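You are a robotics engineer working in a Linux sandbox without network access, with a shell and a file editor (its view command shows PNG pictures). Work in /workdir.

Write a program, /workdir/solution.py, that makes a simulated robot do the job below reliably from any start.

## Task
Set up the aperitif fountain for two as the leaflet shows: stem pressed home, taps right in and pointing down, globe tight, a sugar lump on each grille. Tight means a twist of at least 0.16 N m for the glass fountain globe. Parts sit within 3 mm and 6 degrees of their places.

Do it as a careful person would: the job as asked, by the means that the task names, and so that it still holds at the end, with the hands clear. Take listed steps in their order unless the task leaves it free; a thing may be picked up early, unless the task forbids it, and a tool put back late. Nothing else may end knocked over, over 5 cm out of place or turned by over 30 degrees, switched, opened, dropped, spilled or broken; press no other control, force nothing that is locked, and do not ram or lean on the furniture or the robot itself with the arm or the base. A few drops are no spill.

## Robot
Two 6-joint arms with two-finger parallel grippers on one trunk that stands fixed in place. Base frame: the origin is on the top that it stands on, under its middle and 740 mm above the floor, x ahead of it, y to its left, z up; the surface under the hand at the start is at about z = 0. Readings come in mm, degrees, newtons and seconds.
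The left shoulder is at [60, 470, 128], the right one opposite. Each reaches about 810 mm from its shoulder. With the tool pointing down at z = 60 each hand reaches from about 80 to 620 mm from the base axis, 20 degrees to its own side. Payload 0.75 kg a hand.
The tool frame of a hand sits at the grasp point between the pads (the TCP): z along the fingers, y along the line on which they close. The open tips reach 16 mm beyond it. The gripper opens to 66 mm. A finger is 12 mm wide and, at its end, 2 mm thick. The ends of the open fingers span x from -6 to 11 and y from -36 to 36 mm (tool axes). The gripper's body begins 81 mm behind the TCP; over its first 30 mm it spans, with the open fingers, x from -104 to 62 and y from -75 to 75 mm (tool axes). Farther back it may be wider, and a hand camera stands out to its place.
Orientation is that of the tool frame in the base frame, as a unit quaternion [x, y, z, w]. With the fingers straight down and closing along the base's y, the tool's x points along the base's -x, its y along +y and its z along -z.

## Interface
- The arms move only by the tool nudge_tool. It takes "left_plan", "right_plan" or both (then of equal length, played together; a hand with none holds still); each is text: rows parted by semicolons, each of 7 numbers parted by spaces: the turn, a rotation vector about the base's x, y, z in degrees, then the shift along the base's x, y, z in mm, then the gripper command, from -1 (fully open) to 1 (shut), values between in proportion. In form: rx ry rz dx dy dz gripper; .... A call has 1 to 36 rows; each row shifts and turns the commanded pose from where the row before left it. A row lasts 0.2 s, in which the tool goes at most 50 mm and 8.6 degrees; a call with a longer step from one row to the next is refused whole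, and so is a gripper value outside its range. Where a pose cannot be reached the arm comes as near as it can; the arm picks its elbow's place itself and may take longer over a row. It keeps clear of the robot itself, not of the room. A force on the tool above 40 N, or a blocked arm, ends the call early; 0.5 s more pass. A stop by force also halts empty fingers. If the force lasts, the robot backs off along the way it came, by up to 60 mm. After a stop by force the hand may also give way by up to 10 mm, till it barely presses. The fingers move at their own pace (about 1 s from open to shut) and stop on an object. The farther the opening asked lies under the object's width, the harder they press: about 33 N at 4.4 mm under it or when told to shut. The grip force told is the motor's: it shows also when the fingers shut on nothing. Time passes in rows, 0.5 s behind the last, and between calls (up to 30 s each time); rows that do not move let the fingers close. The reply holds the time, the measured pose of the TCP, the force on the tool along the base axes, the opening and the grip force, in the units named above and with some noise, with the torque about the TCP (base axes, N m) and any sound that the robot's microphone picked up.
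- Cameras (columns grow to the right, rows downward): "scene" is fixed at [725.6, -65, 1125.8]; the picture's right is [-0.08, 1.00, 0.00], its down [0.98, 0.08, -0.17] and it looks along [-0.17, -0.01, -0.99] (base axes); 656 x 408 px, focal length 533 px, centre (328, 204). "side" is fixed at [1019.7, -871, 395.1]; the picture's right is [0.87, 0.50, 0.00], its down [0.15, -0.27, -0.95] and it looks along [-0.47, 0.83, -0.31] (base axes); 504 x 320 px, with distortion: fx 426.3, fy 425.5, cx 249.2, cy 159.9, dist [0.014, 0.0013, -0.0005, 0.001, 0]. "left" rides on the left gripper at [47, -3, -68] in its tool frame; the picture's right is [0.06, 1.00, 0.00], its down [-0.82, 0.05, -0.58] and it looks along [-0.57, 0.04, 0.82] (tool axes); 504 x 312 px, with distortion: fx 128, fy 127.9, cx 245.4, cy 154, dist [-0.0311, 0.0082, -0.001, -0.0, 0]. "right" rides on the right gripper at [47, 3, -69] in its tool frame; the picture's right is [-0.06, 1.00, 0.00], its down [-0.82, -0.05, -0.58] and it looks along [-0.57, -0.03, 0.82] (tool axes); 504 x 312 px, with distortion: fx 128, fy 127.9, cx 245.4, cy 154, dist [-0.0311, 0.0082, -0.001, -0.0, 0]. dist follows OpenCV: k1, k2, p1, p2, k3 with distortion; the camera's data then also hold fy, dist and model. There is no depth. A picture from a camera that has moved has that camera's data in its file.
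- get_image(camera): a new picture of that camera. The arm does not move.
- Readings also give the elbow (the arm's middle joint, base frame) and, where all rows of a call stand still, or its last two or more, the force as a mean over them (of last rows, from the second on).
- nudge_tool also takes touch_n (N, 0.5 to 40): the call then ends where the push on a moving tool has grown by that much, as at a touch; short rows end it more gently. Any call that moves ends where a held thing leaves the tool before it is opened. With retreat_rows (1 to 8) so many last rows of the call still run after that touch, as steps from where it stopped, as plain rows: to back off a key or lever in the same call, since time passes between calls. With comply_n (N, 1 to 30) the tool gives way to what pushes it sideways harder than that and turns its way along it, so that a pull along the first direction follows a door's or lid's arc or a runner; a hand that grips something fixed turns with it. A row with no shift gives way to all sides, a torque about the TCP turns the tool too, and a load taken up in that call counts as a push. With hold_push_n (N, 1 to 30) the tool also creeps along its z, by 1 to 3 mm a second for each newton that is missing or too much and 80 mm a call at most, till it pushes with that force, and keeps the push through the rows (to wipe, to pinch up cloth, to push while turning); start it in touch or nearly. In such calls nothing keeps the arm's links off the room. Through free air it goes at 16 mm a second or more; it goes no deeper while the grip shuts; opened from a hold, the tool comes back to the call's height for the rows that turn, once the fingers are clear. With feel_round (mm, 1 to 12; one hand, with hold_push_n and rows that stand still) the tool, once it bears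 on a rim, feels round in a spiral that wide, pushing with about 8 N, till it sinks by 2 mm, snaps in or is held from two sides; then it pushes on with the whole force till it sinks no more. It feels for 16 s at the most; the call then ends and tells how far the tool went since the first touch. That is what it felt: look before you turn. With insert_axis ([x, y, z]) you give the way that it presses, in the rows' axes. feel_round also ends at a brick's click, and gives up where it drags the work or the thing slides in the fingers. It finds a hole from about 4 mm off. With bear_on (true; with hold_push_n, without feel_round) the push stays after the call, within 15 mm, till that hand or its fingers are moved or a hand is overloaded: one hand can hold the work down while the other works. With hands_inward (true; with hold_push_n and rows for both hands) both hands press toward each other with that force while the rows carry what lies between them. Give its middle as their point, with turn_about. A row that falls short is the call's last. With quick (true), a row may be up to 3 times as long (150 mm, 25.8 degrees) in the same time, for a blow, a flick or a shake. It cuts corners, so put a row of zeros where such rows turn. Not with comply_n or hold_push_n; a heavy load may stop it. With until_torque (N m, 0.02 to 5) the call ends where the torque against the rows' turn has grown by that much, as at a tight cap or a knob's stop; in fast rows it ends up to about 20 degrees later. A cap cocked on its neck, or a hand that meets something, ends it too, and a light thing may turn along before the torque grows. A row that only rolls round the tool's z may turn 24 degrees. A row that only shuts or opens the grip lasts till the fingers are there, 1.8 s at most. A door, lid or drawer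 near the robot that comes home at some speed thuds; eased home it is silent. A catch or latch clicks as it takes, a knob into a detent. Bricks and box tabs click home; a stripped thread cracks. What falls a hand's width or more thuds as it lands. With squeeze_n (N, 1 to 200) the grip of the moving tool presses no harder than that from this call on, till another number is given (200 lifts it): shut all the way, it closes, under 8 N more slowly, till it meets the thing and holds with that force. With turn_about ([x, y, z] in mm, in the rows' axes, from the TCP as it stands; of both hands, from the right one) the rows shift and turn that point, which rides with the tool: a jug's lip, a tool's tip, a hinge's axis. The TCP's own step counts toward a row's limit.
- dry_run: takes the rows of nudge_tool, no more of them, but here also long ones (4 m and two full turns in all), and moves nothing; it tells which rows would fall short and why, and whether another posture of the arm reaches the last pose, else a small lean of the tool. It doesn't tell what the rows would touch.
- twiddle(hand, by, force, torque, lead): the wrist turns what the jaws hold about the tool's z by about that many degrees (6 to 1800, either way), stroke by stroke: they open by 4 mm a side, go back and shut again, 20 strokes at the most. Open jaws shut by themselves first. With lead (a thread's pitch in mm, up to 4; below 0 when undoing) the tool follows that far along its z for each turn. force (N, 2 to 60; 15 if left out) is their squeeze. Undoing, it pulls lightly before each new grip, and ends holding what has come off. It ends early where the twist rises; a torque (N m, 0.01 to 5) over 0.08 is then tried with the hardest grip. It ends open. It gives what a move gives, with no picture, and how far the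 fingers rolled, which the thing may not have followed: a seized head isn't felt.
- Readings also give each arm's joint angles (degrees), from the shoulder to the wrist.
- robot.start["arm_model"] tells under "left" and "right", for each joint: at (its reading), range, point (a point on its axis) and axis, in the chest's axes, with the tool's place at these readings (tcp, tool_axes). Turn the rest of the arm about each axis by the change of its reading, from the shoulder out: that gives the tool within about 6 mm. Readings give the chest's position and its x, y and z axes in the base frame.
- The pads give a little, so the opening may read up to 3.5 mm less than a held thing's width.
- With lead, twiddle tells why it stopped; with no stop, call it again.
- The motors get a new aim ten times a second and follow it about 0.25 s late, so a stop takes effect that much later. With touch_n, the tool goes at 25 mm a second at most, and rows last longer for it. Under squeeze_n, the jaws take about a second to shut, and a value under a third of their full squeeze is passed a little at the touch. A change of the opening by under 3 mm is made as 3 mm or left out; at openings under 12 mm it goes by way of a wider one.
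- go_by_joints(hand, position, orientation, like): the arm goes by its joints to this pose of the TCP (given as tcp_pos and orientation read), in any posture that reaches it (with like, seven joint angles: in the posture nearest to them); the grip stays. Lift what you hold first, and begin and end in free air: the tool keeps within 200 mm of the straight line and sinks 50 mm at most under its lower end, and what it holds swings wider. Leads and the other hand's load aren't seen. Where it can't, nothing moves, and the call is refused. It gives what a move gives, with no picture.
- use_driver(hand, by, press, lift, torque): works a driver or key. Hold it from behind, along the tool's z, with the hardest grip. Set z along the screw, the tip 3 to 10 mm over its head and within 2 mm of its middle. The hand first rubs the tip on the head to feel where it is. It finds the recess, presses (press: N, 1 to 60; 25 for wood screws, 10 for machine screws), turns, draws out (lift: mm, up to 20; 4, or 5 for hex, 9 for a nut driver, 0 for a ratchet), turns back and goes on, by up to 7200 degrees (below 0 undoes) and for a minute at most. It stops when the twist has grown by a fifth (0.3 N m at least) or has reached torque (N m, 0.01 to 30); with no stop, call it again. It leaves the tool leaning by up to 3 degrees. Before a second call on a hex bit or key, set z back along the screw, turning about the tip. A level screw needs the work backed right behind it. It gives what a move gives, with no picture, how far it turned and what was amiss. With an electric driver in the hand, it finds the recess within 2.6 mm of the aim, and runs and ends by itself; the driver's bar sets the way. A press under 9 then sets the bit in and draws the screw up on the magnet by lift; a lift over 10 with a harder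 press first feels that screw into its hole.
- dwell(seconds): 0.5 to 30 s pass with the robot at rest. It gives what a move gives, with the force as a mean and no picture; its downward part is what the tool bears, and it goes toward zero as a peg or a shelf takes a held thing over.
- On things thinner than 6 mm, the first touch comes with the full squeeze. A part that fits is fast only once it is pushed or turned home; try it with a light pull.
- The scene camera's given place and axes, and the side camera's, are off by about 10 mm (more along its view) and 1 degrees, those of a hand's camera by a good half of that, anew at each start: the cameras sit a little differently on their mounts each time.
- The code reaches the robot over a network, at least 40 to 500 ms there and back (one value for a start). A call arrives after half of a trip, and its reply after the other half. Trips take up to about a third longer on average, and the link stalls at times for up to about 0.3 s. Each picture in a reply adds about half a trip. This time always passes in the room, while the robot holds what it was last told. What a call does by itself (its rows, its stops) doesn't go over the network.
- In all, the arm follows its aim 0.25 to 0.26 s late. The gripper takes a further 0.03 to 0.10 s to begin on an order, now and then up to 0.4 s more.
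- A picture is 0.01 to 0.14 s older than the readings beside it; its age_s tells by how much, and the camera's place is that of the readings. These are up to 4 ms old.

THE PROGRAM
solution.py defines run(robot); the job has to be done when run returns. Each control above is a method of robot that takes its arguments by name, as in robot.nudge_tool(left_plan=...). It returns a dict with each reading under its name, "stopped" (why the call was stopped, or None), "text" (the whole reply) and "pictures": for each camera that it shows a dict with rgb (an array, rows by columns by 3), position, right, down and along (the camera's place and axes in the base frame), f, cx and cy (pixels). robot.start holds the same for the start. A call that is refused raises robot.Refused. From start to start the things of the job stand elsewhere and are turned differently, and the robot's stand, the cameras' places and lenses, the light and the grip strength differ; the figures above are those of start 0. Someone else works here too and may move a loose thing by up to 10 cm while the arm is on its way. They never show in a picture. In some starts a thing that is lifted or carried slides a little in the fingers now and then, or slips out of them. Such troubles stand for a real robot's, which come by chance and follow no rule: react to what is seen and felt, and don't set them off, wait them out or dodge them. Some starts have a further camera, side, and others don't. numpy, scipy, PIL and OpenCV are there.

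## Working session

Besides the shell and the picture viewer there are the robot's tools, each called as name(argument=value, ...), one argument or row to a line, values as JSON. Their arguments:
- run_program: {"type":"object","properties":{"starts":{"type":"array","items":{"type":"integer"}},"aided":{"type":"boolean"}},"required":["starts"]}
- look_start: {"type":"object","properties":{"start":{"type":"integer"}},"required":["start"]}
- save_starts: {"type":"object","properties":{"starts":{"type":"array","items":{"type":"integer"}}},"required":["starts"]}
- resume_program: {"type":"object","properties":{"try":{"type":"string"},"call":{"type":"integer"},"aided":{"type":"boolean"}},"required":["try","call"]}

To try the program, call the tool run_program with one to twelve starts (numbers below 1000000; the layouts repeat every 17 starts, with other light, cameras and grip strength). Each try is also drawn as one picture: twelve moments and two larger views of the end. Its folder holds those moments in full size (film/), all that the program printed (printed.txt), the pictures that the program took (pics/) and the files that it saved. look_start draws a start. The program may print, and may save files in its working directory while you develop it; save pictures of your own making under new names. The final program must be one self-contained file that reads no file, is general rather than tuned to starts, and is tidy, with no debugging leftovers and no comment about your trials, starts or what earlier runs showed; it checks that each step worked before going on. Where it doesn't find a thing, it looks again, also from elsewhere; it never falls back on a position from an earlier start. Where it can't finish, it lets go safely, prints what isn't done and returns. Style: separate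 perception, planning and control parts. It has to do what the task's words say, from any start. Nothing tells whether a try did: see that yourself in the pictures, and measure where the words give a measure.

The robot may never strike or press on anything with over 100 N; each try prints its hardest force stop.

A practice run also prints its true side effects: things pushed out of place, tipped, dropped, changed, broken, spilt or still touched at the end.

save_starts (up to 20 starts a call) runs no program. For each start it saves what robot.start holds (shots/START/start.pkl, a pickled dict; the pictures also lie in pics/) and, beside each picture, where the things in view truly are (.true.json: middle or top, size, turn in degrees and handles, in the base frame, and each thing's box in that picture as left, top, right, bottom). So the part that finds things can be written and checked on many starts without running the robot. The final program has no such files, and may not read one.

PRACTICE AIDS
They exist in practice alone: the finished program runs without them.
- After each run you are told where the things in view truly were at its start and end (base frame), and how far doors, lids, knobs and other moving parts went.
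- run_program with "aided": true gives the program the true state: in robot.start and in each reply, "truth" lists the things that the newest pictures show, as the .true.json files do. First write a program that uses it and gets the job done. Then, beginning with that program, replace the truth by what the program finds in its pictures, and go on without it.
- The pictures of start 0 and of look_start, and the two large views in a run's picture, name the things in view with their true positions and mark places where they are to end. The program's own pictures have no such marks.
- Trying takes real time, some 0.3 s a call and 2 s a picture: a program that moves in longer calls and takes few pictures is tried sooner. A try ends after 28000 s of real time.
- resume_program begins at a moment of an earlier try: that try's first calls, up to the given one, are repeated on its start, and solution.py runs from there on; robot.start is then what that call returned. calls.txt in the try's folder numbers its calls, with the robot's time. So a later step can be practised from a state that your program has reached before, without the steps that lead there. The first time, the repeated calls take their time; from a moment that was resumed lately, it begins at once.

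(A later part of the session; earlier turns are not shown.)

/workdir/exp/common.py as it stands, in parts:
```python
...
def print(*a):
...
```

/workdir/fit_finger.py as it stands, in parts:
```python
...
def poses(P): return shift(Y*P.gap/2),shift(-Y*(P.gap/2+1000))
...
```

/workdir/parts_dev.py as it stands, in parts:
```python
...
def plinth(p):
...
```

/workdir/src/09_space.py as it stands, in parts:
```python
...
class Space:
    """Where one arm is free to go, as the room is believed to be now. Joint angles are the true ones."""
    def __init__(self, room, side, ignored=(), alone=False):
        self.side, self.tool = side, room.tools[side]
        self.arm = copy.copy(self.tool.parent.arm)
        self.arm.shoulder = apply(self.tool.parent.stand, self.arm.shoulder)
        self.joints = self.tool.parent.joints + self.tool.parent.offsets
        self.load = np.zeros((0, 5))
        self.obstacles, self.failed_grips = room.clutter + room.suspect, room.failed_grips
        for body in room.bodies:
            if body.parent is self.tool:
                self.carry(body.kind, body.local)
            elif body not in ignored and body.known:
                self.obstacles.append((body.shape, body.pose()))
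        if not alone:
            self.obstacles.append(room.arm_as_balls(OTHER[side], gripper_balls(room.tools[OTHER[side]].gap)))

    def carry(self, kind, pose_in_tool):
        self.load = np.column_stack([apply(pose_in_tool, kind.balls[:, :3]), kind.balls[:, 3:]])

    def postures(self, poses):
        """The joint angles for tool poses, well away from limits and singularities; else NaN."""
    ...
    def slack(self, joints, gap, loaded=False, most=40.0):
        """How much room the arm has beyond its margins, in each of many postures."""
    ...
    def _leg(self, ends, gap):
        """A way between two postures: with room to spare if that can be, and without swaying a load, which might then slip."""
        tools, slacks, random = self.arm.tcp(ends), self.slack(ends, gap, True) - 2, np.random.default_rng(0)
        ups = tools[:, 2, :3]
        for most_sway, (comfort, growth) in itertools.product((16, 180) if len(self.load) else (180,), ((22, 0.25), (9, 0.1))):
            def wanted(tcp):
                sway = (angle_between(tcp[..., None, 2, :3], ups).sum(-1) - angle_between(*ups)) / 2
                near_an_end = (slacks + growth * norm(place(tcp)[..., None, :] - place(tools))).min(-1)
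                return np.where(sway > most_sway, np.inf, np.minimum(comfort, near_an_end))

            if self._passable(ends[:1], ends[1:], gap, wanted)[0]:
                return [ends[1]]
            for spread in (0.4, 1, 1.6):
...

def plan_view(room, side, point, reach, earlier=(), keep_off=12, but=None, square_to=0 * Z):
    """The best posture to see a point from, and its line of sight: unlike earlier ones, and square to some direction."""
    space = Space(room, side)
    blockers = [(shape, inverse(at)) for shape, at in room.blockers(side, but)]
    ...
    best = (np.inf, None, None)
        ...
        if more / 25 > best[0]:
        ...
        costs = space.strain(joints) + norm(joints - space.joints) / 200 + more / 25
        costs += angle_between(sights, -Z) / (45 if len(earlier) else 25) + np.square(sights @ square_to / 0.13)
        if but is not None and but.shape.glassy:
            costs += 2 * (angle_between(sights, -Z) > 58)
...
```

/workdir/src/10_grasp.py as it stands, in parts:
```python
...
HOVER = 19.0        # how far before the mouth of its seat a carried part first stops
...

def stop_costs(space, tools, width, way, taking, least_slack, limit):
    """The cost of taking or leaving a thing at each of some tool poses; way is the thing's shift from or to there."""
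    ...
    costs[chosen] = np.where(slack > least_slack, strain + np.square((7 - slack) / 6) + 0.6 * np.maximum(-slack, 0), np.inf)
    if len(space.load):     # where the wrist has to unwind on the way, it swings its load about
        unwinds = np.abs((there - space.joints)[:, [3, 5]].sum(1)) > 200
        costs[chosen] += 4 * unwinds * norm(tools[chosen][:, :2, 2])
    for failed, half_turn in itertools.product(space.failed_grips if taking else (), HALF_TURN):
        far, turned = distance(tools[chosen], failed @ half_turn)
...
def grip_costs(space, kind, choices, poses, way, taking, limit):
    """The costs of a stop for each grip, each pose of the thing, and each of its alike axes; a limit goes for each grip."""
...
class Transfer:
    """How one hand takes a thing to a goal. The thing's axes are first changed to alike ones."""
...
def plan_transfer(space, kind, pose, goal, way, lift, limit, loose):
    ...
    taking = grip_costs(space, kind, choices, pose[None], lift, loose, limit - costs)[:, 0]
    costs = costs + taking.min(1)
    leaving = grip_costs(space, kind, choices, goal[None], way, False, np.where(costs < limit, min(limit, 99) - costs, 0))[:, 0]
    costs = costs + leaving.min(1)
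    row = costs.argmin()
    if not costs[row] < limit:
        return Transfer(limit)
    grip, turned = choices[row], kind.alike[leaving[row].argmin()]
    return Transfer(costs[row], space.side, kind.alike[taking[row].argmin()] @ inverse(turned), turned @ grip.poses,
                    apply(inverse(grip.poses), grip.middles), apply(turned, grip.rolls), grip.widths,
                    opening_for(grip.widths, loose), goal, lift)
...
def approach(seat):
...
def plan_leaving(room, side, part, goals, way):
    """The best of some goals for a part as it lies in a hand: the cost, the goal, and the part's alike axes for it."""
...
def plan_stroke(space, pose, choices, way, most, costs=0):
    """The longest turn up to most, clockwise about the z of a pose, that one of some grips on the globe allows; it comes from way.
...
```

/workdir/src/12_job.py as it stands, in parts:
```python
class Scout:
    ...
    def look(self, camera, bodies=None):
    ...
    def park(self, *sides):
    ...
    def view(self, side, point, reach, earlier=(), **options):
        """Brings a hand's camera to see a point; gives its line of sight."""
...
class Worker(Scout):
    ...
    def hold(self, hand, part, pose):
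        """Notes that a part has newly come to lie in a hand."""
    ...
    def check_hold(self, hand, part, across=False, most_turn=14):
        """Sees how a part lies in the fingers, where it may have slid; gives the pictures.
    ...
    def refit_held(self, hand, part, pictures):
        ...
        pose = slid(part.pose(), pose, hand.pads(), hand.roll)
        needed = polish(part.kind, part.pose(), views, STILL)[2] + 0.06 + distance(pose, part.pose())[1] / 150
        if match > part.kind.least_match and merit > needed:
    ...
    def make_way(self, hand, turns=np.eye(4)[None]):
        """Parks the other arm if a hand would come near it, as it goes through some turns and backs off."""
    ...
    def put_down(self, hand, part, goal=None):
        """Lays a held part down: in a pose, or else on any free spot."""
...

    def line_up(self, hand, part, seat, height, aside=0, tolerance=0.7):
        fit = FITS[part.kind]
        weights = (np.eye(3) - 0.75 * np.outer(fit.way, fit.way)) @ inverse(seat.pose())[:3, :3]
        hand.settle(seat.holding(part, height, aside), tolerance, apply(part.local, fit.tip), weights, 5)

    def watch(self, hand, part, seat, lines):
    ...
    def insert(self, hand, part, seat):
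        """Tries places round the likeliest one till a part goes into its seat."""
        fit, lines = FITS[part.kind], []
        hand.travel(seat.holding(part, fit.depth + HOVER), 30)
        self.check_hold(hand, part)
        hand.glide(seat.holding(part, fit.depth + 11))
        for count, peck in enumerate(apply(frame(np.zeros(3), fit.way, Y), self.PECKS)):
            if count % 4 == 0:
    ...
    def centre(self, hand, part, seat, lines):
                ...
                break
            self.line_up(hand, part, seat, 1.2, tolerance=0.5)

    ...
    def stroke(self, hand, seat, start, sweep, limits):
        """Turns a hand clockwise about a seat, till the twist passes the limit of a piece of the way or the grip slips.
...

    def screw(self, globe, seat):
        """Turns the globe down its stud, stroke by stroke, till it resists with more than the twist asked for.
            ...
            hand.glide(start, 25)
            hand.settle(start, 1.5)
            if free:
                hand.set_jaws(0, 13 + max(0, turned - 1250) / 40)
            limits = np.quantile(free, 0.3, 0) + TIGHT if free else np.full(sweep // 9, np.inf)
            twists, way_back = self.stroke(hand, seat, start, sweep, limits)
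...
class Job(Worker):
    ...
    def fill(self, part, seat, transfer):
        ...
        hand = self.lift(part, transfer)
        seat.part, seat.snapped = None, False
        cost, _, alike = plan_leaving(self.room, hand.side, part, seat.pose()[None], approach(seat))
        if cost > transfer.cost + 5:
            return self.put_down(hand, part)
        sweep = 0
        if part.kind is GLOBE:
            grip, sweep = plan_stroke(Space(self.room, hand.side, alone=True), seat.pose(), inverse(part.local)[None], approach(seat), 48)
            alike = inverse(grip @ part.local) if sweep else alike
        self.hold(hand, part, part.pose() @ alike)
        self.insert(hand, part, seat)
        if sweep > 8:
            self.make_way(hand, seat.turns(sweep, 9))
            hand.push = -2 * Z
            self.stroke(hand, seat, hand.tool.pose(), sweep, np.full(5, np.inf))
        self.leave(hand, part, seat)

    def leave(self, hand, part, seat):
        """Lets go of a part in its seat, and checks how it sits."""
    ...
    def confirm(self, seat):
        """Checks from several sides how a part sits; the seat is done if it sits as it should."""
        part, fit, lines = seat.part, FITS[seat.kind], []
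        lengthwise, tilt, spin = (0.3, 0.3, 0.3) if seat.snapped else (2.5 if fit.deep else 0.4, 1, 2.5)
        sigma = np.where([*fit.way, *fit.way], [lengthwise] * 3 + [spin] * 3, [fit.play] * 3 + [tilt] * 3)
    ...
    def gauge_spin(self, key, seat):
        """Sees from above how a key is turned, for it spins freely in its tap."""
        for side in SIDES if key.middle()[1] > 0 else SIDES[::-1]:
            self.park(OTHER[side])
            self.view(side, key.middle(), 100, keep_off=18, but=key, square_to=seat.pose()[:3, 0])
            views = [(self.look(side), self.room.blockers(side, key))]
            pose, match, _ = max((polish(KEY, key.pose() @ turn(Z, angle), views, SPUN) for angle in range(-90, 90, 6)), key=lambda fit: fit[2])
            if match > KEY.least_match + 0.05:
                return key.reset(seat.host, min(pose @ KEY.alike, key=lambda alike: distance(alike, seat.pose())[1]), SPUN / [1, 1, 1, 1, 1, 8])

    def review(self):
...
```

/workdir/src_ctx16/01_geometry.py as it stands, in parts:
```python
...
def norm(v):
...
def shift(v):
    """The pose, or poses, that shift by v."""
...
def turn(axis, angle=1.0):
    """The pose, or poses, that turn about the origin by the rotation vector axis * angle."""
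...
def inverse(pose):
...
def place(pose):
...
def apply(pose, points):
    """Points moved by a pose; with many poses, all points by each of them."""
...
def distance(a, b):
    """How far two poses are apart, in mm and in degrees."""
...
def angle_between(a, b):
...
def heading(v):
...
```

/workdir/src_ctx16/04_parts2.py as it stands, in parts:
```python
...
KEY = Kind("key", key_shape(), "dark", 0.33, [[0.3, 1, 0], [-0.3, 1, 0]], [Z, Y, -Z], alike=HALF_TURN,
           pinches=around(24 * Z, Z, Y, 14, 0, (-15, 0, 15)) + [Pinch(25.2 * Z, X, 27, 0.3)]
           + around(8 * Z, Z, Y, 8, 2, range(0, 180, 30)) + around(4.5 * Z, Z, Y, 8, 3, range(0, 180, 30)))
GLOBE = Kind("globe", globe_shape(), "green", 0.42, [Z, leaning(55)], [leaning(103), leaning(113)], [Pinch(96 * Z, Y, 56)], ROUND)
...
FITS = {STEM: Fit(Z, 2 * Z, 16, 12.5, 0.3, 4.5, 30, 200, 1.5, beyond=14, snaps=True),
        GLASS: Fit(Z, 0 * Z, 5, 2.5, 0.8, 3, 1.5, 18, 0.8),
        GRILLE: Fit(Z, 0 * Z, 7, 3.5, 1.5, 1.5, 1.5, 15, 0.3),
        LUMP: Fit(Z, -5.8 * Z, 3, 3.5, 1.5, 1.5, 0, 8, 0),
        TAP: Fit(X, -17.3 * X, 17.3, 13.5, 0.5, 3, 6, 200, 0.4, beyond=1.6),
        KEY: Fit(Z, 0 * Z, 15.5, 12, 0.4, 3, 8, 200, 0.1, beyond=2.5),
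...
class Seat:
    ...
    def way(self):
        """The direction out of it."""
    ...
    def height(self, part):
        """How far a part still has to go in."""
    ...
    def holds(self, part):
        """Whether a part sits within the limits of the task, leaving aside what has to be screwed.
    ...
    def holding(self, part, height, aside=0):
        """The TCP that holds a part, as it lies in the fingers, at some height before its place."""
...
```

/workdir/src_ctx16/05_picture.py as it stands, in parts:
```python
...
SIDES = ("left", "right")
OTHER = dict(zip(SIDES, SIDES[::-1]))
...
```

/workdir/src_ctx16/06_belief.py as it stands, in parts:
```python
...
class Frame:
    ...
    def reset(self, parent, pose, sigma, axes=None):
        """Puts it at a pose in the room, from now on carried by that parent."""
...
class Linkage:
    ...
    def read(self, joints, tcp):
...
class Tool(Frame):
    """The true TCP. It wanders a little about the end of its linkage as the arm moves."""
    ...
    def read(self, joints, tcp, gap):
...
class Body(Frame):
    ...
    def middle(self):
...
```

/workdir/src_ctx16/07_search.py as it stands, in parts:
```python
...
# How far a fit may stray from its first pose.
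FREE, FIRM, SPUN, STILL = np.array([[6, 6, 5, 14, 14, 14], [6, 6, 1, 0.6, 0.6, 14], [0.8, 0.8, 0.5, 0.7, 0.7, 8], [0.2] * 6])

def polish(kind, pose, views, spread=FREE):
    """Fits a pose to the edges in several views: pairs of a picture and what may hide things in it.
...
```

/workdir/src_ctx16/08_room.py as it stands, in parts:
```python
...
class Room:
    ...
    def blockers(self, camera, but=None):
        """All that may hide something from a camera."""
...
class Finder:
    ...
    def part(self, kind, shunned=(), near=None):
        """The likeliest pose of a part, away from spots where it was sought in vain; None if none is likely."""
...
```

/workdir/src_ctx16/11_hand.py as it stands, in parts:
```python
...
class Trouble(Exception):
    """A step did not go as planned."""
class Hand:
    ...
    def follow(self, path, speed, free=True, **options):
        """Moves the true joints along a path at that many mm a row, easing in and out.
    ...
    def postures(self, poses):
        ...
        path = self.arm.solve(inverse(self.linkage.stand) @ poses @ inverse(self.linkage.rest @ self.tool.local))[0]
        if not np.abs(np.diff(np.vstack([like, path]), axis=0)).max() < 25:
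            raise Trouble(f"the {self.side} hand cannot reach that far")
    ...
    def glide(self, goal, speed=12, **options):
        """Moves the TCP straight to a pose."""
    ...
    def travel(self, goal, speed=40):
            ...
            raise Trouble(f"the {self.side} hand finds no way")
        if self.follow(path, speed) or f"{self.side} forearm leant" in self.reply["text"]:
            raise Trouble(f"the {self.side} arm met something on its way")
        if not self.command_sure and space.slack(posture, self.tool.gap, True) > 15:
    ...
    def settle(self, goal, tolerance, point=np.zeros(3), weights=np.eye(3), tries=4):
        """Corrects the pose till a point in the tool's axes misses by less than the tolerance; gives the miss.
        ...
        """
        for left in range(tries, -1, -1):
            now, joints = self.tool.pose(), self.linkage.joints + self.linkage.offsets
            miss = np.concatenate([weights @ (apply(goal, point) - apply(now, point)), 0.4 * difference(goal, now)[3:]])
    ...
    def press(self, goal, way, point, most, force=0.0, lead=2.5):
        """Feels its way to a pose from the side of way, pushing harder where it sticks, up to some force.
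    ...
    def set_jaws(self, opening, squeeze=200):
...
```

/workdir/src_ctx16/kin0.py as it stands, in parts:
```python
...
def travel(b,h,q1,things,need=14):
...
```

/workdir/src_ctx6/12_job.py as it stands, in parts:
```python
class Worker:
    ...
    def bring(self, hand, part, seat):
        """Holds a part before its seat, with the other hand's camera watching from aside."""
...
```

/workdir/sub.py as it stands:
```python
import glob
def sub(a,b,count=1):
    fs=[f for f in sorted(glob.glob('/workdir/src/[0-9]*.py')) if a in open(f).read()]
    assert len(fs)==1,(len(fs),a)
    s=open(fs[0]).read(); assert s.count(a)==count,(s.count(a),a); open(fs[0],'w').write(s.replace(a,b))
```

```bash
cd /workdir && export OMP_NUM_THREADS=1 && cat > e4.py <<'E'
from sub import sub
# swing cost
sub('''    if len(space.load):     # where the wrist has to unwind on the way, it swings its load about
        unwinds = np.abs((there - space.joints)[:, [3, 5]].sum(1)) > 200
        costs[chosen] += 4 * unwinds * norm(tools[chosen][:, :2, 2])
''','''    costs[chosen] += space.weight * swing(tools[chosen], there, space.joints)
''')
sub('''def stop_costs(space,''','''def swing(tools, joints, earlier):
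    """A cost, for each newton of load, where the wrist has to unwind on its way to some tool poses and so swings the load about."""
    return 2.5 * (np.abs((joints - earlier)[..., [3, 5]].sum(-1)) > 200) * norm(tools[..., :2, 2])


def stop_costs(space,''')
sub('''        self.load = np.zeros((0, 5))
''','''        self.load, self.weight = np.zeros((0, 5)), 0
''')
sub('''                self.carry(body.kind, body.local)
''','''                self.load = np.column_stack([apply(body.local, body.kind.balls[:, :3]), body.kind.balls[:, 3:]])
                self.weight = FITS[body.kind].weight
''')
sub('''    def carry(self, kind, pose_in_tool):
        self.load = np.column_stack([apply(pose_in_tool, kind.balls[:, :3]), kind.balls[:, 3:]])

''','')
sub("(16, 180) if len(self.load) else (180,)","(16, 180) if self.weight else (180,)")
sub('''    costs = costs + taking.min(1)
    leaving = grip_costs(space, kind, choices, goal[None], way, False, np.where(costs < limit, min(limit, 99) - costs, 0))[:, 0]
    costs = costs + leaving.min(1)
    row = costs.argmin()
    if not costs[row] < limit:
        return Transfer(limit)
    grip, turned = choices[row], kind.alike[leaving[row].argmin()]
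    return Transfer(costs[row], space.side, kind.alike[taking[row].argmin()] @ inverse(turned), turned @ grip.poses,
''','''    spent = costs + taking.min(1)
    leaving = grip_costs(space, kind, choices, goal[None], way, False, np.where(spent < limit, min(limit, 99) - spent, 0))[:, 0]
    rows = np.flatnonzero(spent + leaving.min(1) < limit)
    first, last = pose @ kind.alike[:, None] @ choices.poses[rows, None, None], goal @ kind.alike @ choices.poses[rows, None, None]
    swings = FITS[kind].weight * swing(last, space.postures(last), space.postures(first))
    costs = costs[rows, None, None] + taking[rows, :, None] + leaving[rows, None] + swings
    if not costs.min(initial=limit) < limit:
        return Transfer(limit)
    row, taken, left = np.unravel_index(costs.argmin(), costs.shape)
    grip, turned = choices[rows[row]], kind.alike[left]
    return Transfer(costs.min(), space.side, kind.alike[taken] @ inverse(turned), turned @ grip.poses,
''')
# carry loop
sub('''        cost, _, alike = plan_leaving(self.room, hand.side, part, seat.pose()[None], approach(seat))
        if cost > transfer.cost + 5:
            return self.put_down(hand, part)
        sweep = 0
        if part.kind is GLOBE:
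            grip, sweep = plan_stroke(Space(self.room, hand.side, alone=True), seat.pose(), inverse(part.local)[None], approach(seat), 48)
            alike = inverse(grip @ part.local) if sweep else alike
        self.hold(hand, part, part.pose() @ alike)
        self.insert(hand, part, seat)
        if sweep > 8:
            self.make_way(hand, seat.turns(sweep, 9))
            hand.push = -2 * Z
            self.stroke(hand, seat, hand.tool.pose(), sweep, np.full(5, np.inf))
        self.leave(hand, part, seat)
''','''        if not self.bring(hand, part, seat, transfer.cost + 5):
            return self.put_down(hand, part)
        self.insert(hand, part, seat)
        if FITS[part.kind].thread:
            self.start_thread(hand, seat)
        self.leave(hand, part, seat)
''')
sub('''        seat.part, seat.snapped = None, False
        if not self.bring''','''        seat.part, seat.snapped, seat.unscrewed = None, False, FITS[part.kind].thread
        if not self.bring''')
sub('''    def line_up(self, hand, part, seat, height, aside=0, tolerance=0.7):
        fit = FITS[part.kind]
        weights = (np.eye(3) - 0.75 * np.outer(fit.way, fit.way)) @ inverse(seat.pose())[:3, :3]
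        hand.settle(seat.holding(part, height, aside), tolerance, apply(part.local, fit.tip), weights, 5)
''','''    def bring(self, hand, part, seat, most_cost):
        """Carries a part to before its seat, anew if it turns in the fingers; tells whether it can go in as it is held."""
        for _ in range(3):
            cost, _, alike = plan_leaving(self.room, hand.side, part, seat.pose()[None], approach(seat))
            if cost > most_cost:
                break
            if FITS[part.kind].thread:
                grip, sweep = plan_stroke(Space(self.room, hand.side, alone=True), seat.pose(), inverse(part.local)[None], approach(seat), 30)
                alike = inverse(grip @ part.local) if sweep else alike
            self.hold(hand, part, part.pose() @ alike)
            planned = part.local
            hand.travel(seat.holding(part, FITS[part.kind].depth + HOVER), 30)
            self.check_hold(hand, part, most_turn=180)
            if distance(part.local, planned)[1] < 7:
                return True
        return False

    def line_up(self, hand, part, seat, height, aside=0, tolerance=0.7, turning=True):
        """Brings the tip of a held part to some height before its place."""
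        fit = FITS[part.kind]
        goal, tip, now = seat.holding(part, height, aside), apply(part.local, fit.tip), hand.tool.pose()
        weights = (np.eye(3) - 0.75 * np.outer(fit.way, fit.way)) @ inverse(seat.pose())[:3, :3]
        hand.settle(goal if turning else shift(apply(goal, tip) - apply(now, tip)) @ now, tolerance, tip, weights, 5)
''')
sub('''        hand.travel(seat.holding(part, fit.depth + HOVER), 30)
        self.check_hold(hand, part)
        hand.glide(seat.holding(part, fit.depth + 11))
''','''        hand.glide(seat.holding(part, fit.depth + 11))
''')
sub('''            self.line_up(hand, part, seat, 1.2, tolerance=0.5)''','''            self.line_up(hand, part, seat, 1.2, tolerance=0.5, turning=False)''')
sub('''+ 0.06 + distance(pose, part.pose())[1] / 150''','''+ 0.06 + distance(pose, part.pose())[1] / (60 if FITS[part.kind].loose else 150)''')
# key steering
sub('''        fit = FITS[part.kind]
        hand.press(seat.holding(part, -fit.beyond, seat.aside(part)), seat.way(), apply(part.local, fit.tip), fit.force, lead=3)
''','''        fit, aside = FITS[part.kind], seat.aside(part)
        if part.kind is KEY:    # it takes its tap along, which has some play, to over the middle of the glass
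            in_plinth = inverse(self.plinth.pose()) @ seat.pose()
            aside = aside * X - np.clip(in_plinth[1, 3], -2, 2) * in_plinth[1, :3]
        hand.press(seat.holding(part, -fit.beyond, aside), seat.way(), apply(part.local, fit.tip), fit.force, lead=3)
''')
sub("(0.3, 0.3, 0.3) if seat.snapped else","(0.3, 0.3, 1.2) if seat.snapped else")
# gauge
sub('''        """Sees from above how a key is turned, for it spins freely in its tap."""
        for side in SIDES if key.middle()[1] > 0 else SIDES[::-1]:
            self.park(OTHER[side])
            self.view(side, key.middle(), 100, keep_off=18, but=key, square_to=seat.pose()[:3, 0])
            views = [(self.look(side), self.room.blockers(side, key))]
            pose, match, _ = max((polish(KEY, key.pose() @ turn(Z, angle), views, SPUN) for angle in range(-90, 90, 6)), key=lambda fit: fit[2])
            if match > KEY.least_match + 0.05:
                return key.reset(seat.host, min(pose @ KEY.alike, key=lambda alike: distance(alike, seat.pose())[1]), SPUN / [1, 1, 1, 1, 1, 8])
''','''        """Sees from above and from either side how a key is turned, for it spins freely in its tap."""
        def spin(pose):
            return (heading((inverse(seat.pose()) @ pose)[:2, 0]) + 90) % 180 - 90

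        spins = []
        for side, slant in itertools.product(SIDES if key.middle()[1] > 0 else SIDES[::-1], (36, -36, 0)):
            self.park(OTHER[side])
            self.view(side, key.middle(), 90, keep_off=18, but=key, wish=-apply(turn(seat.pose()[:3, 0], slant), Z))
            views = [(self.look(side), self.room.blockers(side, key))]
            pose, match, _ = max((polish(KEY, key.pose() @ turn(Z, angle), views, SPUN) for angle in range(-90, 90, 6)), key=lambda fit: fit[2])
            spins += [spin(pose)] * (match > KEY.least_match + 0.08)
            if len(spins) > 2 or len(spins) == 2 and np.ptp(spins) < 1.5:
                break
        if spins:
            key.reset(seat.host, key.pose() @ turn(Z, np.median(spins) - spin(key.pose())), [0.6] * 3 + [0.8] * 3)
''')
sub("[0.8, 0.8, 0.5, 0.7, 0.7, 8]","[3, 3, 3, 0.7, 0.7, 20]")
sub("but=None, square_to=0 * Z):","but=None, wish=None):")
sub("unlike earlier ones, and square to some direction.","unlike earlier ones, or else like one wished for.")
sub('''        costs += angle_between(sights, -Z) / (45 if len(earlier) else 25) + np.square(sights @ square_to / 0.13)
''','''        if wish is None:
            costs += angle_between(sights, -Z) / (45 if len(earlier) else 25)
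        else:
            costs += np.square(angle_between(sights, wish) / 11)
''')
# guards
sub('''        if not np.abs(np.diff(np.vstack([like, path]), axis=0)).max() < 25:''','''        if not (np.abs(np.diff(np.vstack([like, path]), axis=0)).max() < 25 and path[-1, 2] > min(like[2], 22)):''')
sub('''        for left in range(tries, -1, -1):
            now, joints''','''        self.postures(goal[None])
        for left in range(tries, -1, -1):
            now, joints''')
sub('''        if self.follow(path, speed) or f"{self.side} forearm leant" in self.reply["text"]:
            raise''','''        stopped = self.follow(path, speed) or f"{self.side} forearm leant" in self.reply["text"]
        if stopped or np.abs(self.linkage.joints + self.linkage.offsets - posture).max() > 4:
            raise''')
# screwing
sub('''    def screw(self, globe, seat):''','''    def start_thread(self, hand, seat):
        """Gives the globe its first turn, as far as the hand that brought it can go."""
        space, turns = Space(self.room, hand.side, alone=True), seat.turns(45, 9)
        turns = turns[:np.cumprod(space.slack(space.postures(turns @ hand.tool.pose()), Tool.OPEN) > 4).sum()]
        if len(turns) > 1:
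            self.make_way(hand, turns)
            hand.push = -2 * Z
            self.stroke(hand, seat, hand.tool.pose(), 9 * (len(turns) - 1), np.full(len(turns), np.inf))

    def screw(self, globe, seat):''')
sub('''            hand.settle(start, 1.5)
            if free:
                hand.set_jaws(0, 13 + max(0, turned - 1250) / 40)
''','''            if hand.settle(start, 1.5) > 6:
                raise Trouble("the fingers do not get round the globe")
            if free:
                hand.set_jaws(0, 13 + max(0, turned - 1250) / 40)
                if abs(hand.tool.gap + 1 - choices.widths[0]) > 3.5:
                    raise Trouble("the fingers did not get hold of the globe")
''')
E
python3 e4.py && grep -h "^stroke" runs/038_start1{08,16,18}/trace.txt | sed 's/  */ /g' | awk 'NR%9==0' | cut -c1-200; python3 - <<'E'
import pickle,glob,re,numpy as np
g=[];s=[]
for run in sorted(glob.glob('/workdir/runs/03[78]_start*')):
    tr=open(run+'/trace.txt').read().split('\n')
    for i,l in enumerate(tr):
        if l.startswith('stroke'):
            for k in tr[max(0,i-4):i]:
                if k.startswith('    jaws') and '(0,' in k: g.append(float(k.split('gap')[1].split()[0]))
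                if k.startswith('    settle'): s.append(float(k.split()[3]))
print(np.quantile(g,[0,.01,.5,.99,1]),np.quantile(s,[.5,.9,.99,1]))
E
```

```text
stroke 882 [0.12 0.12 0.09 0.09 0.11 0.04 0.05 0.07 0.08 0.12 0.11 0.11 0.11] gap 54.00 h 2.04 [449.0, 61.0, 230.0] -7.00 [447.0, 61.0, 19.0] 22.00
stroke 781 [0.07 0.07 0.09 0.02 0.06 0.03 0.12 0.1 0.09] gap 53.90 h 4.66 [504.0, 22.0, 233.0] -175.00 [506.0, 23.0, 19.0] -105.00
stroke 941 [0.11 0.08 0.07 0.06 0.01 0.08 0.1 0.1 0.14] gap 55.00 h 1.83 [506.0, 22.0, 230.0] -63.00 [505.0, 23.0, 19.0] -104.00
stroke 865 [0.13 0.11 0.12 0.12 0.07 0.06 0.07 0.08 0.1 0.14] gap 54.70 h 4.66 [489.0, -7.0, 233.0] 85.00 [488.0, -8.0, 19.0] 105.00
stroke 1042 [0.11 0.13 0.11 0.08 0.08 0.06 0.08 0.11 0.11 0.12] gap 55.80 h 2.64 [489.0, -10.0, 230.0] -29.00 [488.0, -9.0, 19.0] 105.00
[ 0.    0.   54.4  56.18 56.6 ] [1.1   1.4   2.599 4.5  ]
```

```bash
cd /workdir && export OMP_NUM_THREADS=1 && cat > e5.py <<'E'
from sub import sub
sub('''        if seat.unscrewed and seat.holds(part):
            self.screw(part, seat)
            seat.unscrewed, seat.done = 0, True
            return
        seat.mendings += 1
        if seat.mendings > 1:
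            self.confirm(seat)
            if not seat.part or seat.holds(part):
                return
        if seat.mendings > self.MOST_MENDINGS:
            raise Trouble(f"the {part.kind.name} does not sit right")
        within = seat.height(part) < fit.inside and fit.deep and not fit.thread and norm(seat.aside(part)) < 3
''','''        seat.mendings += 1
        if seat.mendings > 1:
            self.confirm(seat)
            if seat.done or not seat.part:
                return
        if seat.mendings > self.MOST_MENDINGS:
            raise Trouble(f"the {part.kind.name} does not sit right")
        within = fit.deep and seat.height(part) < fit.inside and norm(seat.aside(part)) < 3
        if within and fit.thread:
            self.screw(part, seat)
            seat.unscrewed, seat.done = 0, True
            return
''')
sub('''        free, shown, turned = [], [], 0
''','''        free, shown, turned, stiff = [], [], 0, 0
''')
sub('''            start = seat.pose() @ shift(Z * seat.height(globe)) @ grip
''','''            seat.unscrewed = np.clip(seat.height(globe), 0.1, FITS[GLOBE].thread)
            start = seat.pose() @ shift(Z * seat.height(globe)) @ grip
''')
sub('''            tight = np.sum(excess > 0) == 2 and (seat.height(globe) < 2 or turned > 1000)
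''','''            stiff = stiff + 1 if np.sum(excess > 0) == 2 else 0
            tight = stiff > (0 if seat.unscrewed < 2 or turned > 1000 else 2)
''')
E
python3 e5.py; for s in 119 121; do echo == $s; n=$(grep -n "tap does not go in" runs/038_start$s/trace.txt | head -1 | cut -d: -f1); head -$n runs/038_start$s/trace.txt | tac | sed '/^choose/q' | tac | grep -v "look\|glide\|settle\|travel\|jaws" | sed 's/  */ /g; s/\.0\([],]\)/\1/g; s/\.00 / /g' | cut -c1-120 | awk 'NR<16 || NR%3==0' | head -28; done
```

```text
== 119
choose tap left cost 0.72 width 20 tilt 29.94 xup -0.50
lifted 508 tap [ 1.1 0.1 0.7 -0.1 -0.2 0.5] 0.55 [560, 257, 62] 51 14 est [564.41 256.54 62.6 ] 51.18 14.33
 measured 514 [381, -22, 163] 153 1 est [383.68 -22.77 163.17] 152.89 0.56
 measured 519 [385, -25, 160] 152 1 est [387.92 -25.74 160.06] 151.93 1.08
 pressed 525 left -0.79 push 0 
 pressed 535 left 1.12 push 6 
home 535 [-0.48 3.22 -2.57 0.11 -0.43 -0.26] False
 measured 538 [405, -38, 159] 156 1 est [406.7 -41.32 159.33] 150.64 1.91
 measured 542 [385, -21, 159] 157 1 est [385.99 -24.73 158.76] 151.40 0.58
 pressed 551 left 6.45 push 3 
 REFIT 555 tap [ 0.4 3.9 0.5 -3.9 1.1 -7. ]
 measured 555 [385, -22, 161] 159 1 est [388. -23.04 160.52] 159.73 0.66
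 pressed 564 left 5.69 push 3 
 measured 568 [385, -23, 159] 153 1 est [387.67 -24.08 159.11] 153.17 1.06
 pressed 575 left 6.34 push 3 
 measured 592 [385, -26, 157] 154 1 est [387.95 -26.63 157.03] 153.80 0.45
home 614 [-0.86 4.31 -0.71 0.15 -0.32 -0.49] False
 pressed 627 left 5.64 push 3 
 measured 643 [385, -25, 161] 159 1 est [386.29 -28.16 161.7 ] 153.72 1.75
 pressed 658 left 5.80 push 3 
 measured 672 [384, -24, 157] 160 5 est [386.42 -27.05 157.42] 154.90 4.04
 pressed 694 left 4.17 push 3 
 pressed 708 left 6.54 push 3 
 pressed 721 left 5.52 push 3 
== 121
choose tap right cost 0.68 width 20 tilt 40.03 xup -0.64
lifted 522 tap [ 0.1 -0. 1. -0.3 0.3 -0.4] 0.63 [557, -352, 58] 135 15 est [ 559.03 -350.62 59.04] 134.77 14.60
 measured 528 [490, -77, 161] -98 2 est [491.17 -77. 160.78] -100.46 0.52
 measured 532 [492, -68, 160] -100 3 est [493.23 -68.36 160.24] -102.64 0.51
 pressed 541 left 6.13 push 3 
 measured 545 [490, -71, 157] -100 3 est [491.54 -71.31 156.73] -102.06 0.75
 pressed 553 left 6.42 push 3 
 measured 557 [491, -70, 159] -99 4 est [491.98 -70.2 158.46] -101.31 0.65
 pressed 563 left 6.55 push 3 
 measured 567 [492, -70, 162] -100 4 est [493.09 -71.07 161.32] -102.31 0.59
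 pressed 574 left 7.27 push 3 
 measured 579 [491, -71, 161] -99 4 est [492.47 -70.62 161.06] -102.14 1.02
 pressed 589 left 4.05 push 3 
 REFIT 593 tap [-0.5 0.1 0.8 -0.4 -0.3 -0.2]
 measured 593 [491, -71, 158] -99 3 est [492.17 -69.56 157.33] -100.17 0.84
 pressed 617 left 4.57 push 3 
 measured 634 [488, -72, 160] -96 2 est [491.52 -71.16 160.97] -101.05 1.49
 pressed 654 left 4.83 push 3 
 pressed 664 left 5.38 push 3 
 measured 682 [492, -72, 160] -101 0 est [492.98 -70.73 160.68] -101.53 0.46
 pressed 702 left 4.69 push 3 
!!!! Trouble: the tap does not go in.
```

```bash
cd /workdir && for s in 119 121; do grep -E "^CONFIRM.*(stem|tap)" runs/038_start$s/trace.txt | sed 's/  */ /g' | cut -c1-150; done; grep -E " 5(2[0-9]|3[0-9]) " runs/038_start119/trace.txt | sed 's/  */ /g' | cut -c1-170; ONE=420 python3 zz.py tap 48 038.119:518 038.119:519 038.119:538 038.121:531 038.121:532 038.121:567 2>&1 | tail -3
```

```text
CONFIRM 77 stem True [-0.1 0.1 -0.1 -0. 0. 0.2] [443.0, -55.0, 104.0] -26.00 0 plinth [443.0, -55.0, 19.0] -28.00
CONFIRM 493 tap True [ 0.2 -0.3 1. 0.3 1.9 0.9] [480.0, -75.0, 159.0] -27.00 2 plinth [443.0, -56.0, 19.0] -28.00
CONFIRM 794 tap True [ 1. -0.3 0.2 0.3 1.6 2.6] [404.0, -40.0, 159.0] 156.00 2 plinth [443.0, -58.0, 19.0] -27.00
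CONFIRM 71 stem True [-0.1 -0. 0.1 -0.1 0.1 0. ] [506.0, -7.0, 104.0] 77.00 0 plinth [506.0, -7.0, 19.0] -102.00
CONFIRM 511 tap True [ 1.4 -0.3 -0.1 -1.3 1.4 -0.4] [516.0, 36.0, 159.0] 77.00 2 plinth [506.0, -7.0, 19.0] -102.00
CONFIRM 800 tap True [-0.1 -0.5 -0.4 -0.5 0.8 0.9] [501.0, -48.0, 159.0] -100.00 2 plinth [508.0, -6.0, 19.0] -101.00
 settle 520 l 0.6 [-0.9 0.2 -0.1 -0.3 0.2 -0.2]
 glide 521 l miss [-0.4 -1.5 -1. -0.2 0.2 0.1] push 0.00 F [-3.6 6.2 -2.2] T [-0.08 0.01 0.01] gap 19.30 sur [-0.04 1.12 -0.2 -0.32 0.26 -0.11]
 glide 522 l miss [-0.5 -0.6 0. -0.2 0.1 0.1] push 0.00 F [-4.5 5.4 -3.3] T [-0.09 -0.03 -0.01] gap 19.30 sur [-0.2 1.22 -0.26 -0.13 0.1 -0.39]
 glide 523 l miss [-0.4 -0. -0.6 -0. 0.1 0. ] push 0.00 F [-3.2 5.5 -1.8] T [-0.01 0. 0. ] gap 19.30 sur [-0.16 1.22 -0.35 0.05 0.12 -0.33]
 glide 524 l miss [-0.2 -0.6 -0.9 -0.1 0. 0.2] push 0.00 F [-3. 5.3 -2.2] T [-0.07 -0.04 0.01] gap 19.30 sur [-0.09 1.21 -0.33 -0.02 0.21 -0.37]
 glide 525 l miss [ 0.1 -0.2 -0.8 -0.1 0. 0.1] push 0.00 F [-2.8 6.1 -1.6] T [-0.07 -0.03 -0.04] gap 19.30 sur [-0.16 1.17 -0.33 0.15 0.17 -0.37]
 pressed 525 left -0.79 push 0.00 
 glide 526 l miss [-1. 0.3 -0.1 -0.1 0.1 0.1] push 0.00 F [-2.7 4.3 -2.2] T [-0.02 -0.05 -0.02] gap 19.30 sur [-0.21 1.48 -0.7 0.17 0.27 -0.47]
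 glide 527 l miss [-1. -0.1 0.1 -0.2 -0. 0.1] push 0.00 F [-2.6 5.5 -2.1] T [-0.07 -0.09 -0.03] gap 19.30 sur [-0.16 1.49 -0.64 0.24 0.32 -0.5 ]
 glide 528 l miss [-0.5 0.3 -0.1 -0.2 0.1 -0. ] push 0.00 F [-2.6 5.1 -2.3] T [-0.05 -0.08 -0.01] gap 19.30 sur [-0.12 1.48 -0.66 0.01 0.38 -0.24]
 glide 529 l miss [ 0.2 -0.3 -0.2 -0.1 0.1 0.2] push 0.00 F [-3.7 5.9 -2.3] T [-0.05 -0.05 -0.03] gap 19.30 sur [-0.07 1.22 -0.28 0.05 0.16 -0.29]
 glide 530 l miss [-1.7 0.4 -0.1 -0.2 0.3 0.3] push 0.00 F [-6.1 8.8 -0.9] T [-0.05 -0.06 0.08] gap 19.30 sur [-0.21 1.54 -0.7 0.02 0.16 -0.7 ]
 glide 531 l miss [-2.9 0.4 0. -0.2 0.5 0.4] push 0.00 F [-7.6 10.2 -1. ] T [-0.02 -0.02 0.08] gap 19.30 sur [-0.27 1.57 -0.64 -0.45 -0.07 -0.63]
 glide 532 l miss [-3.7 -0.3 0.2 0. 0.6 0.2] push 1.50 F [-9.1 7. -0.2] T [0.2 0.12 0.12] gap 19.30 sur [-0.3 1.4 -0.29 -0.54 -0.6 -0.4 ]
 glide 533 l miss [-3.4 -1.2 -1.7 -0.1 0.5 -0.1] push 3.00 F [-7.1 3.2 5.7] T [0.13 0.12 0.07] gap 19.30 sur [-0.39 1.29 0.1 -0.52 -0.18 -0.35]
 glide 534 l miss [-3.9 -1. -1.7 -0.1 0.5 -0.1] push 4.50 F [-10.3 9. 2.7] T [0.05 0.16 0.03] gap 19.30 sur [-0.38 1.39 -0.67 -0.4 0.15 -0.39]
 glide 535 l miss [-3.9 -1.2 -1.3 0.1 0.4 -0.3] push 6.00 F [-12.7 12. -1.4] T [-0.03 0.08 -0.02] gap 19.30 sur [-0.39 1.35 -0.46 -0.51 -0.04 -0.11]
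 pressed 535 left 1.12 push 6.00 
home 535 [-0.48 3.22 -2.57 0.11 -0.43 -0.26] False
 look 537 left board:0.59 board:0.85 plinth:0.69 grille:0.49 stem:0.44 globe:0.56 tap:0.54 glass:0.09 lump:0.65 (1.7s)
 look 538 right board:0.56 board:0.77 plinth:0.66 grille:0.47 grille:0.44 stem:0.52 globe:0.39 tap:0.49 lump:0.74 (2.3s)
 measured 538 [405.0, -38.0, 159.0] 156.00 1 est [406.7 -41.32 159.33] 150.64 1.91
```

View /workdir/v/a.jpg

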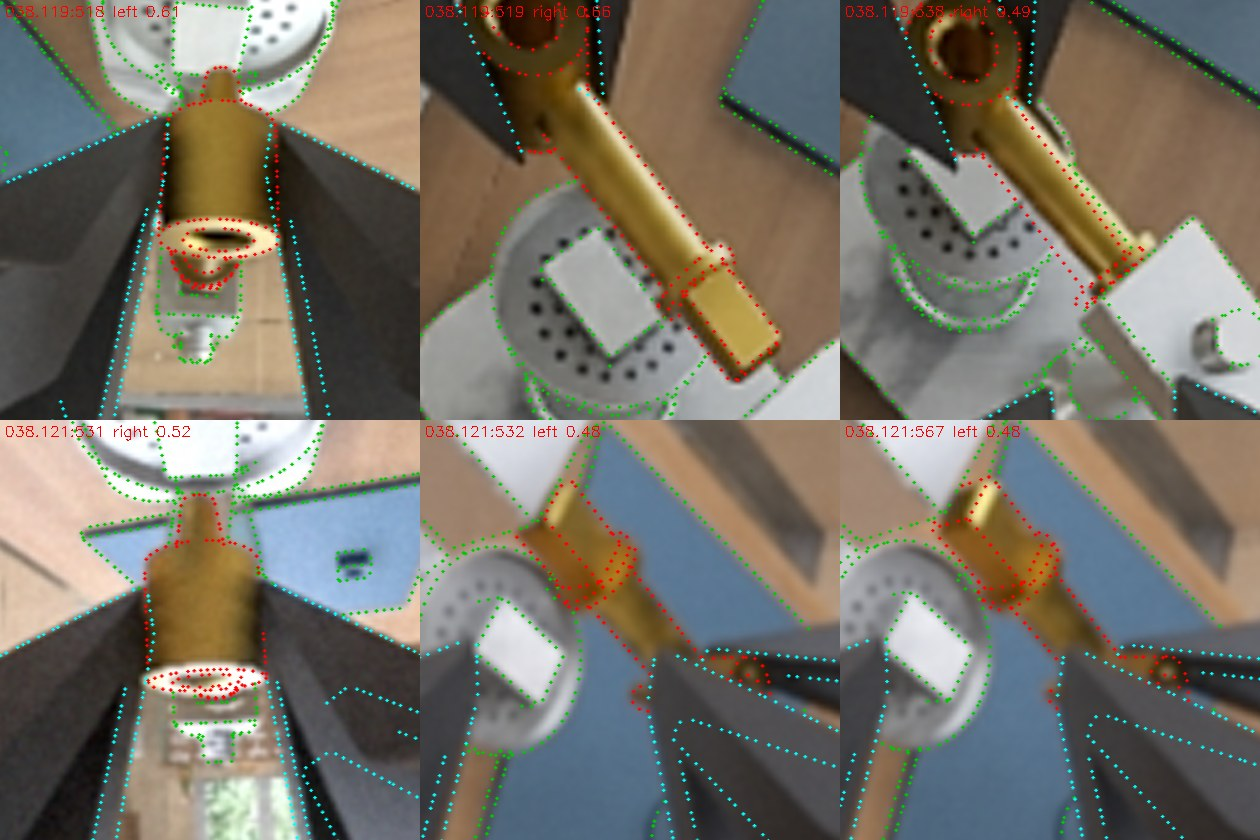

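```bash
cd /workdir && export OMP_NUM_THREADS=1 && python3 - <<'E'
from sub import sub
sub("norm(seat.aside(part)) < 3.5:","norm(seat.aside(part)) < 5.5:")
E
sed -n 1,120p src/06_belief.py; cat pr.py | cut -c1-200
```

```text
class Belief:
    """The joint uncertainty of everything that is estimated: an extended Kalman filter."""

    SIZE = 180

    def __init__(self):
        self.error = np.zeros(self.SIZE)
        self.covariance = np.zeros((self.SIZE, self.SIZE))
        self.members = []

    def claim(self, member, sigma):
        first = self.members[-1].slot.stop if self.members else 0
        self.members.append(member)
        member.slot = slice(first, first + len(sigma))
        self.forget(member.slot, np.diag(np.square(sigma)))

    def forget(self, slot, covariance):
        self.covariance[slot], self.covariance[:, slot] = 0, 0
        self.covariance[slot, slot] = covariance

    def propose(self, link, information, pull):
        """Tries the error that best explains a measured motion; link takes errors to that motion."""
        cross = self.covariance @ link.T
        gain = np.linalg.inv(np.eye(len(link)) + information @ link @ cross)
        self.error = cross @ gain @ (pull + information @ link @ self.error)

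    def accept(self, link, information):
        cross = self.covariance @ link.T
        self.covariance -= cross @ np.linalg.solve(np.eye(len(link)) + information @ link @ cross, information) @ cross.T
        self.covariance = (self.covariance + self.covariance.T) / 2
        for member in self.members:
            member.absorb(self.error[member.slot])
        self.discard()

    def discard(self):
        self.error = np.zeros(self.SIZE)


class Frame:
    """A pose that is estimated, relative to a parent or to the room."""

    def __init__(self, belief, local, sigma, parent=None):
        self.belief, self.local, self.parent = belief, local, parent
        belief.claim(self, sigma)

    def absorb(self, error):
        self.local = nudged(self.local, error) if error.any() else self.local

    def pose(self):
        error = self.belief.error[self.slot]
        local = nudged(self.local, error) if error.any() else self.local
        return self.parent.pose() @ local if self.parent else local

    def motion(self):
        """The motion of space with which it moves for each error of the belief, as columns."""
        if not self.parent:
            columns, outer = np.zeros((6, self.belief.SIZE)), np.eye(4)
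        else:
            columns, outer = self.parent.motion(), self.parent.pose()
        columns[:, self.slot] += carried(outer) @ twists(self.local)
        return columns

    def _spread(self, sigma, axes):
        """The covariance of steps of that size in some axes, which are given in the room."""
        if axes is None:
            return np.diag(np.square(sigma))
        inner = inverse(self.parent.pose()) @ axes if self.parent else axes
        steps = np.linalg.solve(twists(self.local), carried(inner) @ twists(np.eye(4))) * sigma
        return steps @ steps.T

    def reset(self, parent, pose, sigma, axes=None):
        """Puts it at a pose in the room, from now on carried by that parent."""
        self.parent = parent
        self.local = inverse(parent.pose()) @ pose if parent else pose
        self.belief.forget(self.slot, self._spread(sigma, axes))

    def loosen(self, sigma, axes=None):
        self.belief.covariance[self.slot, self.slot] += self._spread(sigma, axes)

    def doubt(self, other, point):
        """How uncertain the place of a point on it is, seen from another frame."""
        link = self.motion() - other.motion()
        link = link[:3] + np.cross(link[3:].T, point).T
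        return np.sqrt(np.trace(link @ self.belief.covariance @ link.T))


class Linkage:
    """The true place of an arm's end: each joint is read with an offset, and the arm stands shifted."""

    def __init__(self, belief, arm):
        self.belief, self.arm = belief, arm
        self.values = np.zeros(9)
        self.joints, self.rest = np.zeros(6), np.eye(4)
        belief.claim(self, [0.7, 0.7, 0.7, 3, 3, 3, 9, 9, 5])

    @property
    def offsets(self):
        return (self.values + self.belief.error[self.slot])[:6]

    @property
    def stand(self):
        return shift((self.values + self.belief.error[self.slot])[6:])

    def absorb(self, error):
        self.values = self.values + error

    def read(self, joints, tcp):
        self.joints, self.rest = joints, inverse(self.arm.tcp(joints)) @ tcp

    def pose(self):
        return self.stand @ self.arm.tcp(self.joints + self.offsets) @ self.rest

    def motion(self):
        columns = np.zeros((6, self.belief.SIZE))
        columns[:, self.slot] = np.hstack([carried(self.stand) @ self.arm.joint_twists(self.joints + self.offsets),
                                           np.eye(6)[:, :3]])
        return columns

# paper run: python3 pr.py "[layouts]" : plans all steps from true poses
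exec(open('/workdir/dev.py').read()); load_common()
def truth(s):
    th={}
    for c,u in itertools.product(['scene','side','left','right'],(s,s+17)):
        try: d=json.load(open(f'/workdir/shots/{u}/pics/000_{c}.true.json'))
        except: continue
        for t in d['things']:
            if 'size' in t and not any(k[0]==t['name'] and norm(np.subtract(v['centre'],t['centre']))<25 for k,v in th.items()): th[(t['name'],str(t['centre']))]=t
    return list(th.values())
class R:
    def __init__(s,st): s.start=st
def make(s,sign):
    w=Job(R(start_of(s))); room=w.room; sg=np.zeros(6); room.front=720
    for k in SIDES: room.tools[k].read(Hand.PARKED,room.tools[k].parent.arm.tcp(Hand.PARKED),66)
    for t in truth(s):
        n=t['name']; c=np.array(t['centre'],float); pose=shift(c*[1,1,0])@turn(Z,t['yaw']); word=n.split()[-1]
        if n.startswith('board'): room.add(BOARDS['globe' in n],pose,sg)
        elif word=='plinth': w.plinth=room.add(PLINTH,pose,sg)
        elif word=='leaflet': room.add(LEAFLET,pose@turn(Z,-90)@shift(96*X),sg)
        elif word in BY_WORD:
            k=BY_WORD[word]; tl=t['tilt']
            r=turn(Y,-tl) if k is TAP and tl<40 else turn(X,sign*tl)
            b=room.add(k,shift(c)@turn(Z,t['yaw'])@r@shift(-k.shape.middle),sg); b.inspected=True; w.parts.append(b)
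    for b in w.parts:
        low=(apply(b.pose(),b.shape.hull)[:,2]).min()-room.ground(b.middle())
        if low<0: b.reset(None,shift(-low*Z)@b.pose(),sg)
    for kind,host,places in STEPS: w.seats+=[Seat(kind,body,local,FITS[kind].thread) for body in room.of_kind(host) for local in places]
    return w
def paper(s,sign):
    w=make(s,sign); room=w.room; t=time.time(); out=[]
    if len(w.parts)!=12: out.append('PARTS %d'%len(w.parts))
    tr=0
    for _ in range(4):
        T=plan_plinth(room,w.plinth)
        if not T: break
        w.plinth.reset(None,T.goal,np.zeros(6)); tr+=1
    out.append('pl(%.0f,%.0f,%.0f)%s'%(*place(w.plinth.pose())[:2],heading(w.plinth.pose()[:3,0]),'*'*tr))
    for _ in range(20):
        undone=[x for x in w.seats if not x.done]
        if not undone: break
        seats=[x for x in undone if x.kind is undone[0].kind][:len(w.loose(undone[0].kind))]
        if not seats: undone[0].done=True; continue
        part,seat,T=w.choose(seats)
        if T.detour:
            out.append('%s:DETOUR(%.1f)'%(nm(part.kind),T.cost)); part.reset(None,T.goal,np.zeros(6)); continue
        out.append('%s:%s%.1f'%(nm(part.kind)[:3],(T.side or 'NONE ')[0],T.cost))
        part.reset(seat.host,seat.pose(),np.zeros(6)); seat.part,seat.done=part,True
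    g=w.room.of_kind(GLOBE)[0]; poses,costs=grips(GLOBE).poses,grips(GLOBE).costs
    out.append('sweep '+'/'.join(str(plan_stroke(Space(room,side,[g],alone=True),w.seats[-1].pose()@shift(3*Z),poses,0*Z,costs)[1]) for side in SIDES))
    print(s,sign,' '.join(out),'%.0fs'%(time.time()-t),flush=True)
def limiting(space,joints,gap):
    at=gripper_balls(gap); c,r,m=arm_balls(space.arm,joints,at); out=[]
    for shape,pose in space.obstacles:
        f=shape.clearance(apply(inverse(pose),c))-r-m; i=f.argmin(); k=i-(len(r)-len(at))
        out.append((round(float(f[i]),1),next((K.name for K in KINDS.values() if K.shape is shape),'balls'),at[k].tolist() if k>=0 else 'arm%d'%i))
    f=c[:,2]-r-m; i=f.argmin(); k=i-(len(r)-len(at)); out.append((round(float(f[i]),1),'table',at[k].tolist() if k>=0 else 'arm%d'%i))
    return sorted(out,key=lambda o:o[0])[:2]
if __name__=='__main__':
  for s in eval(sys.argv[1]):
    for sign in eval(sys.argv[2]): paper(s,sign)
```

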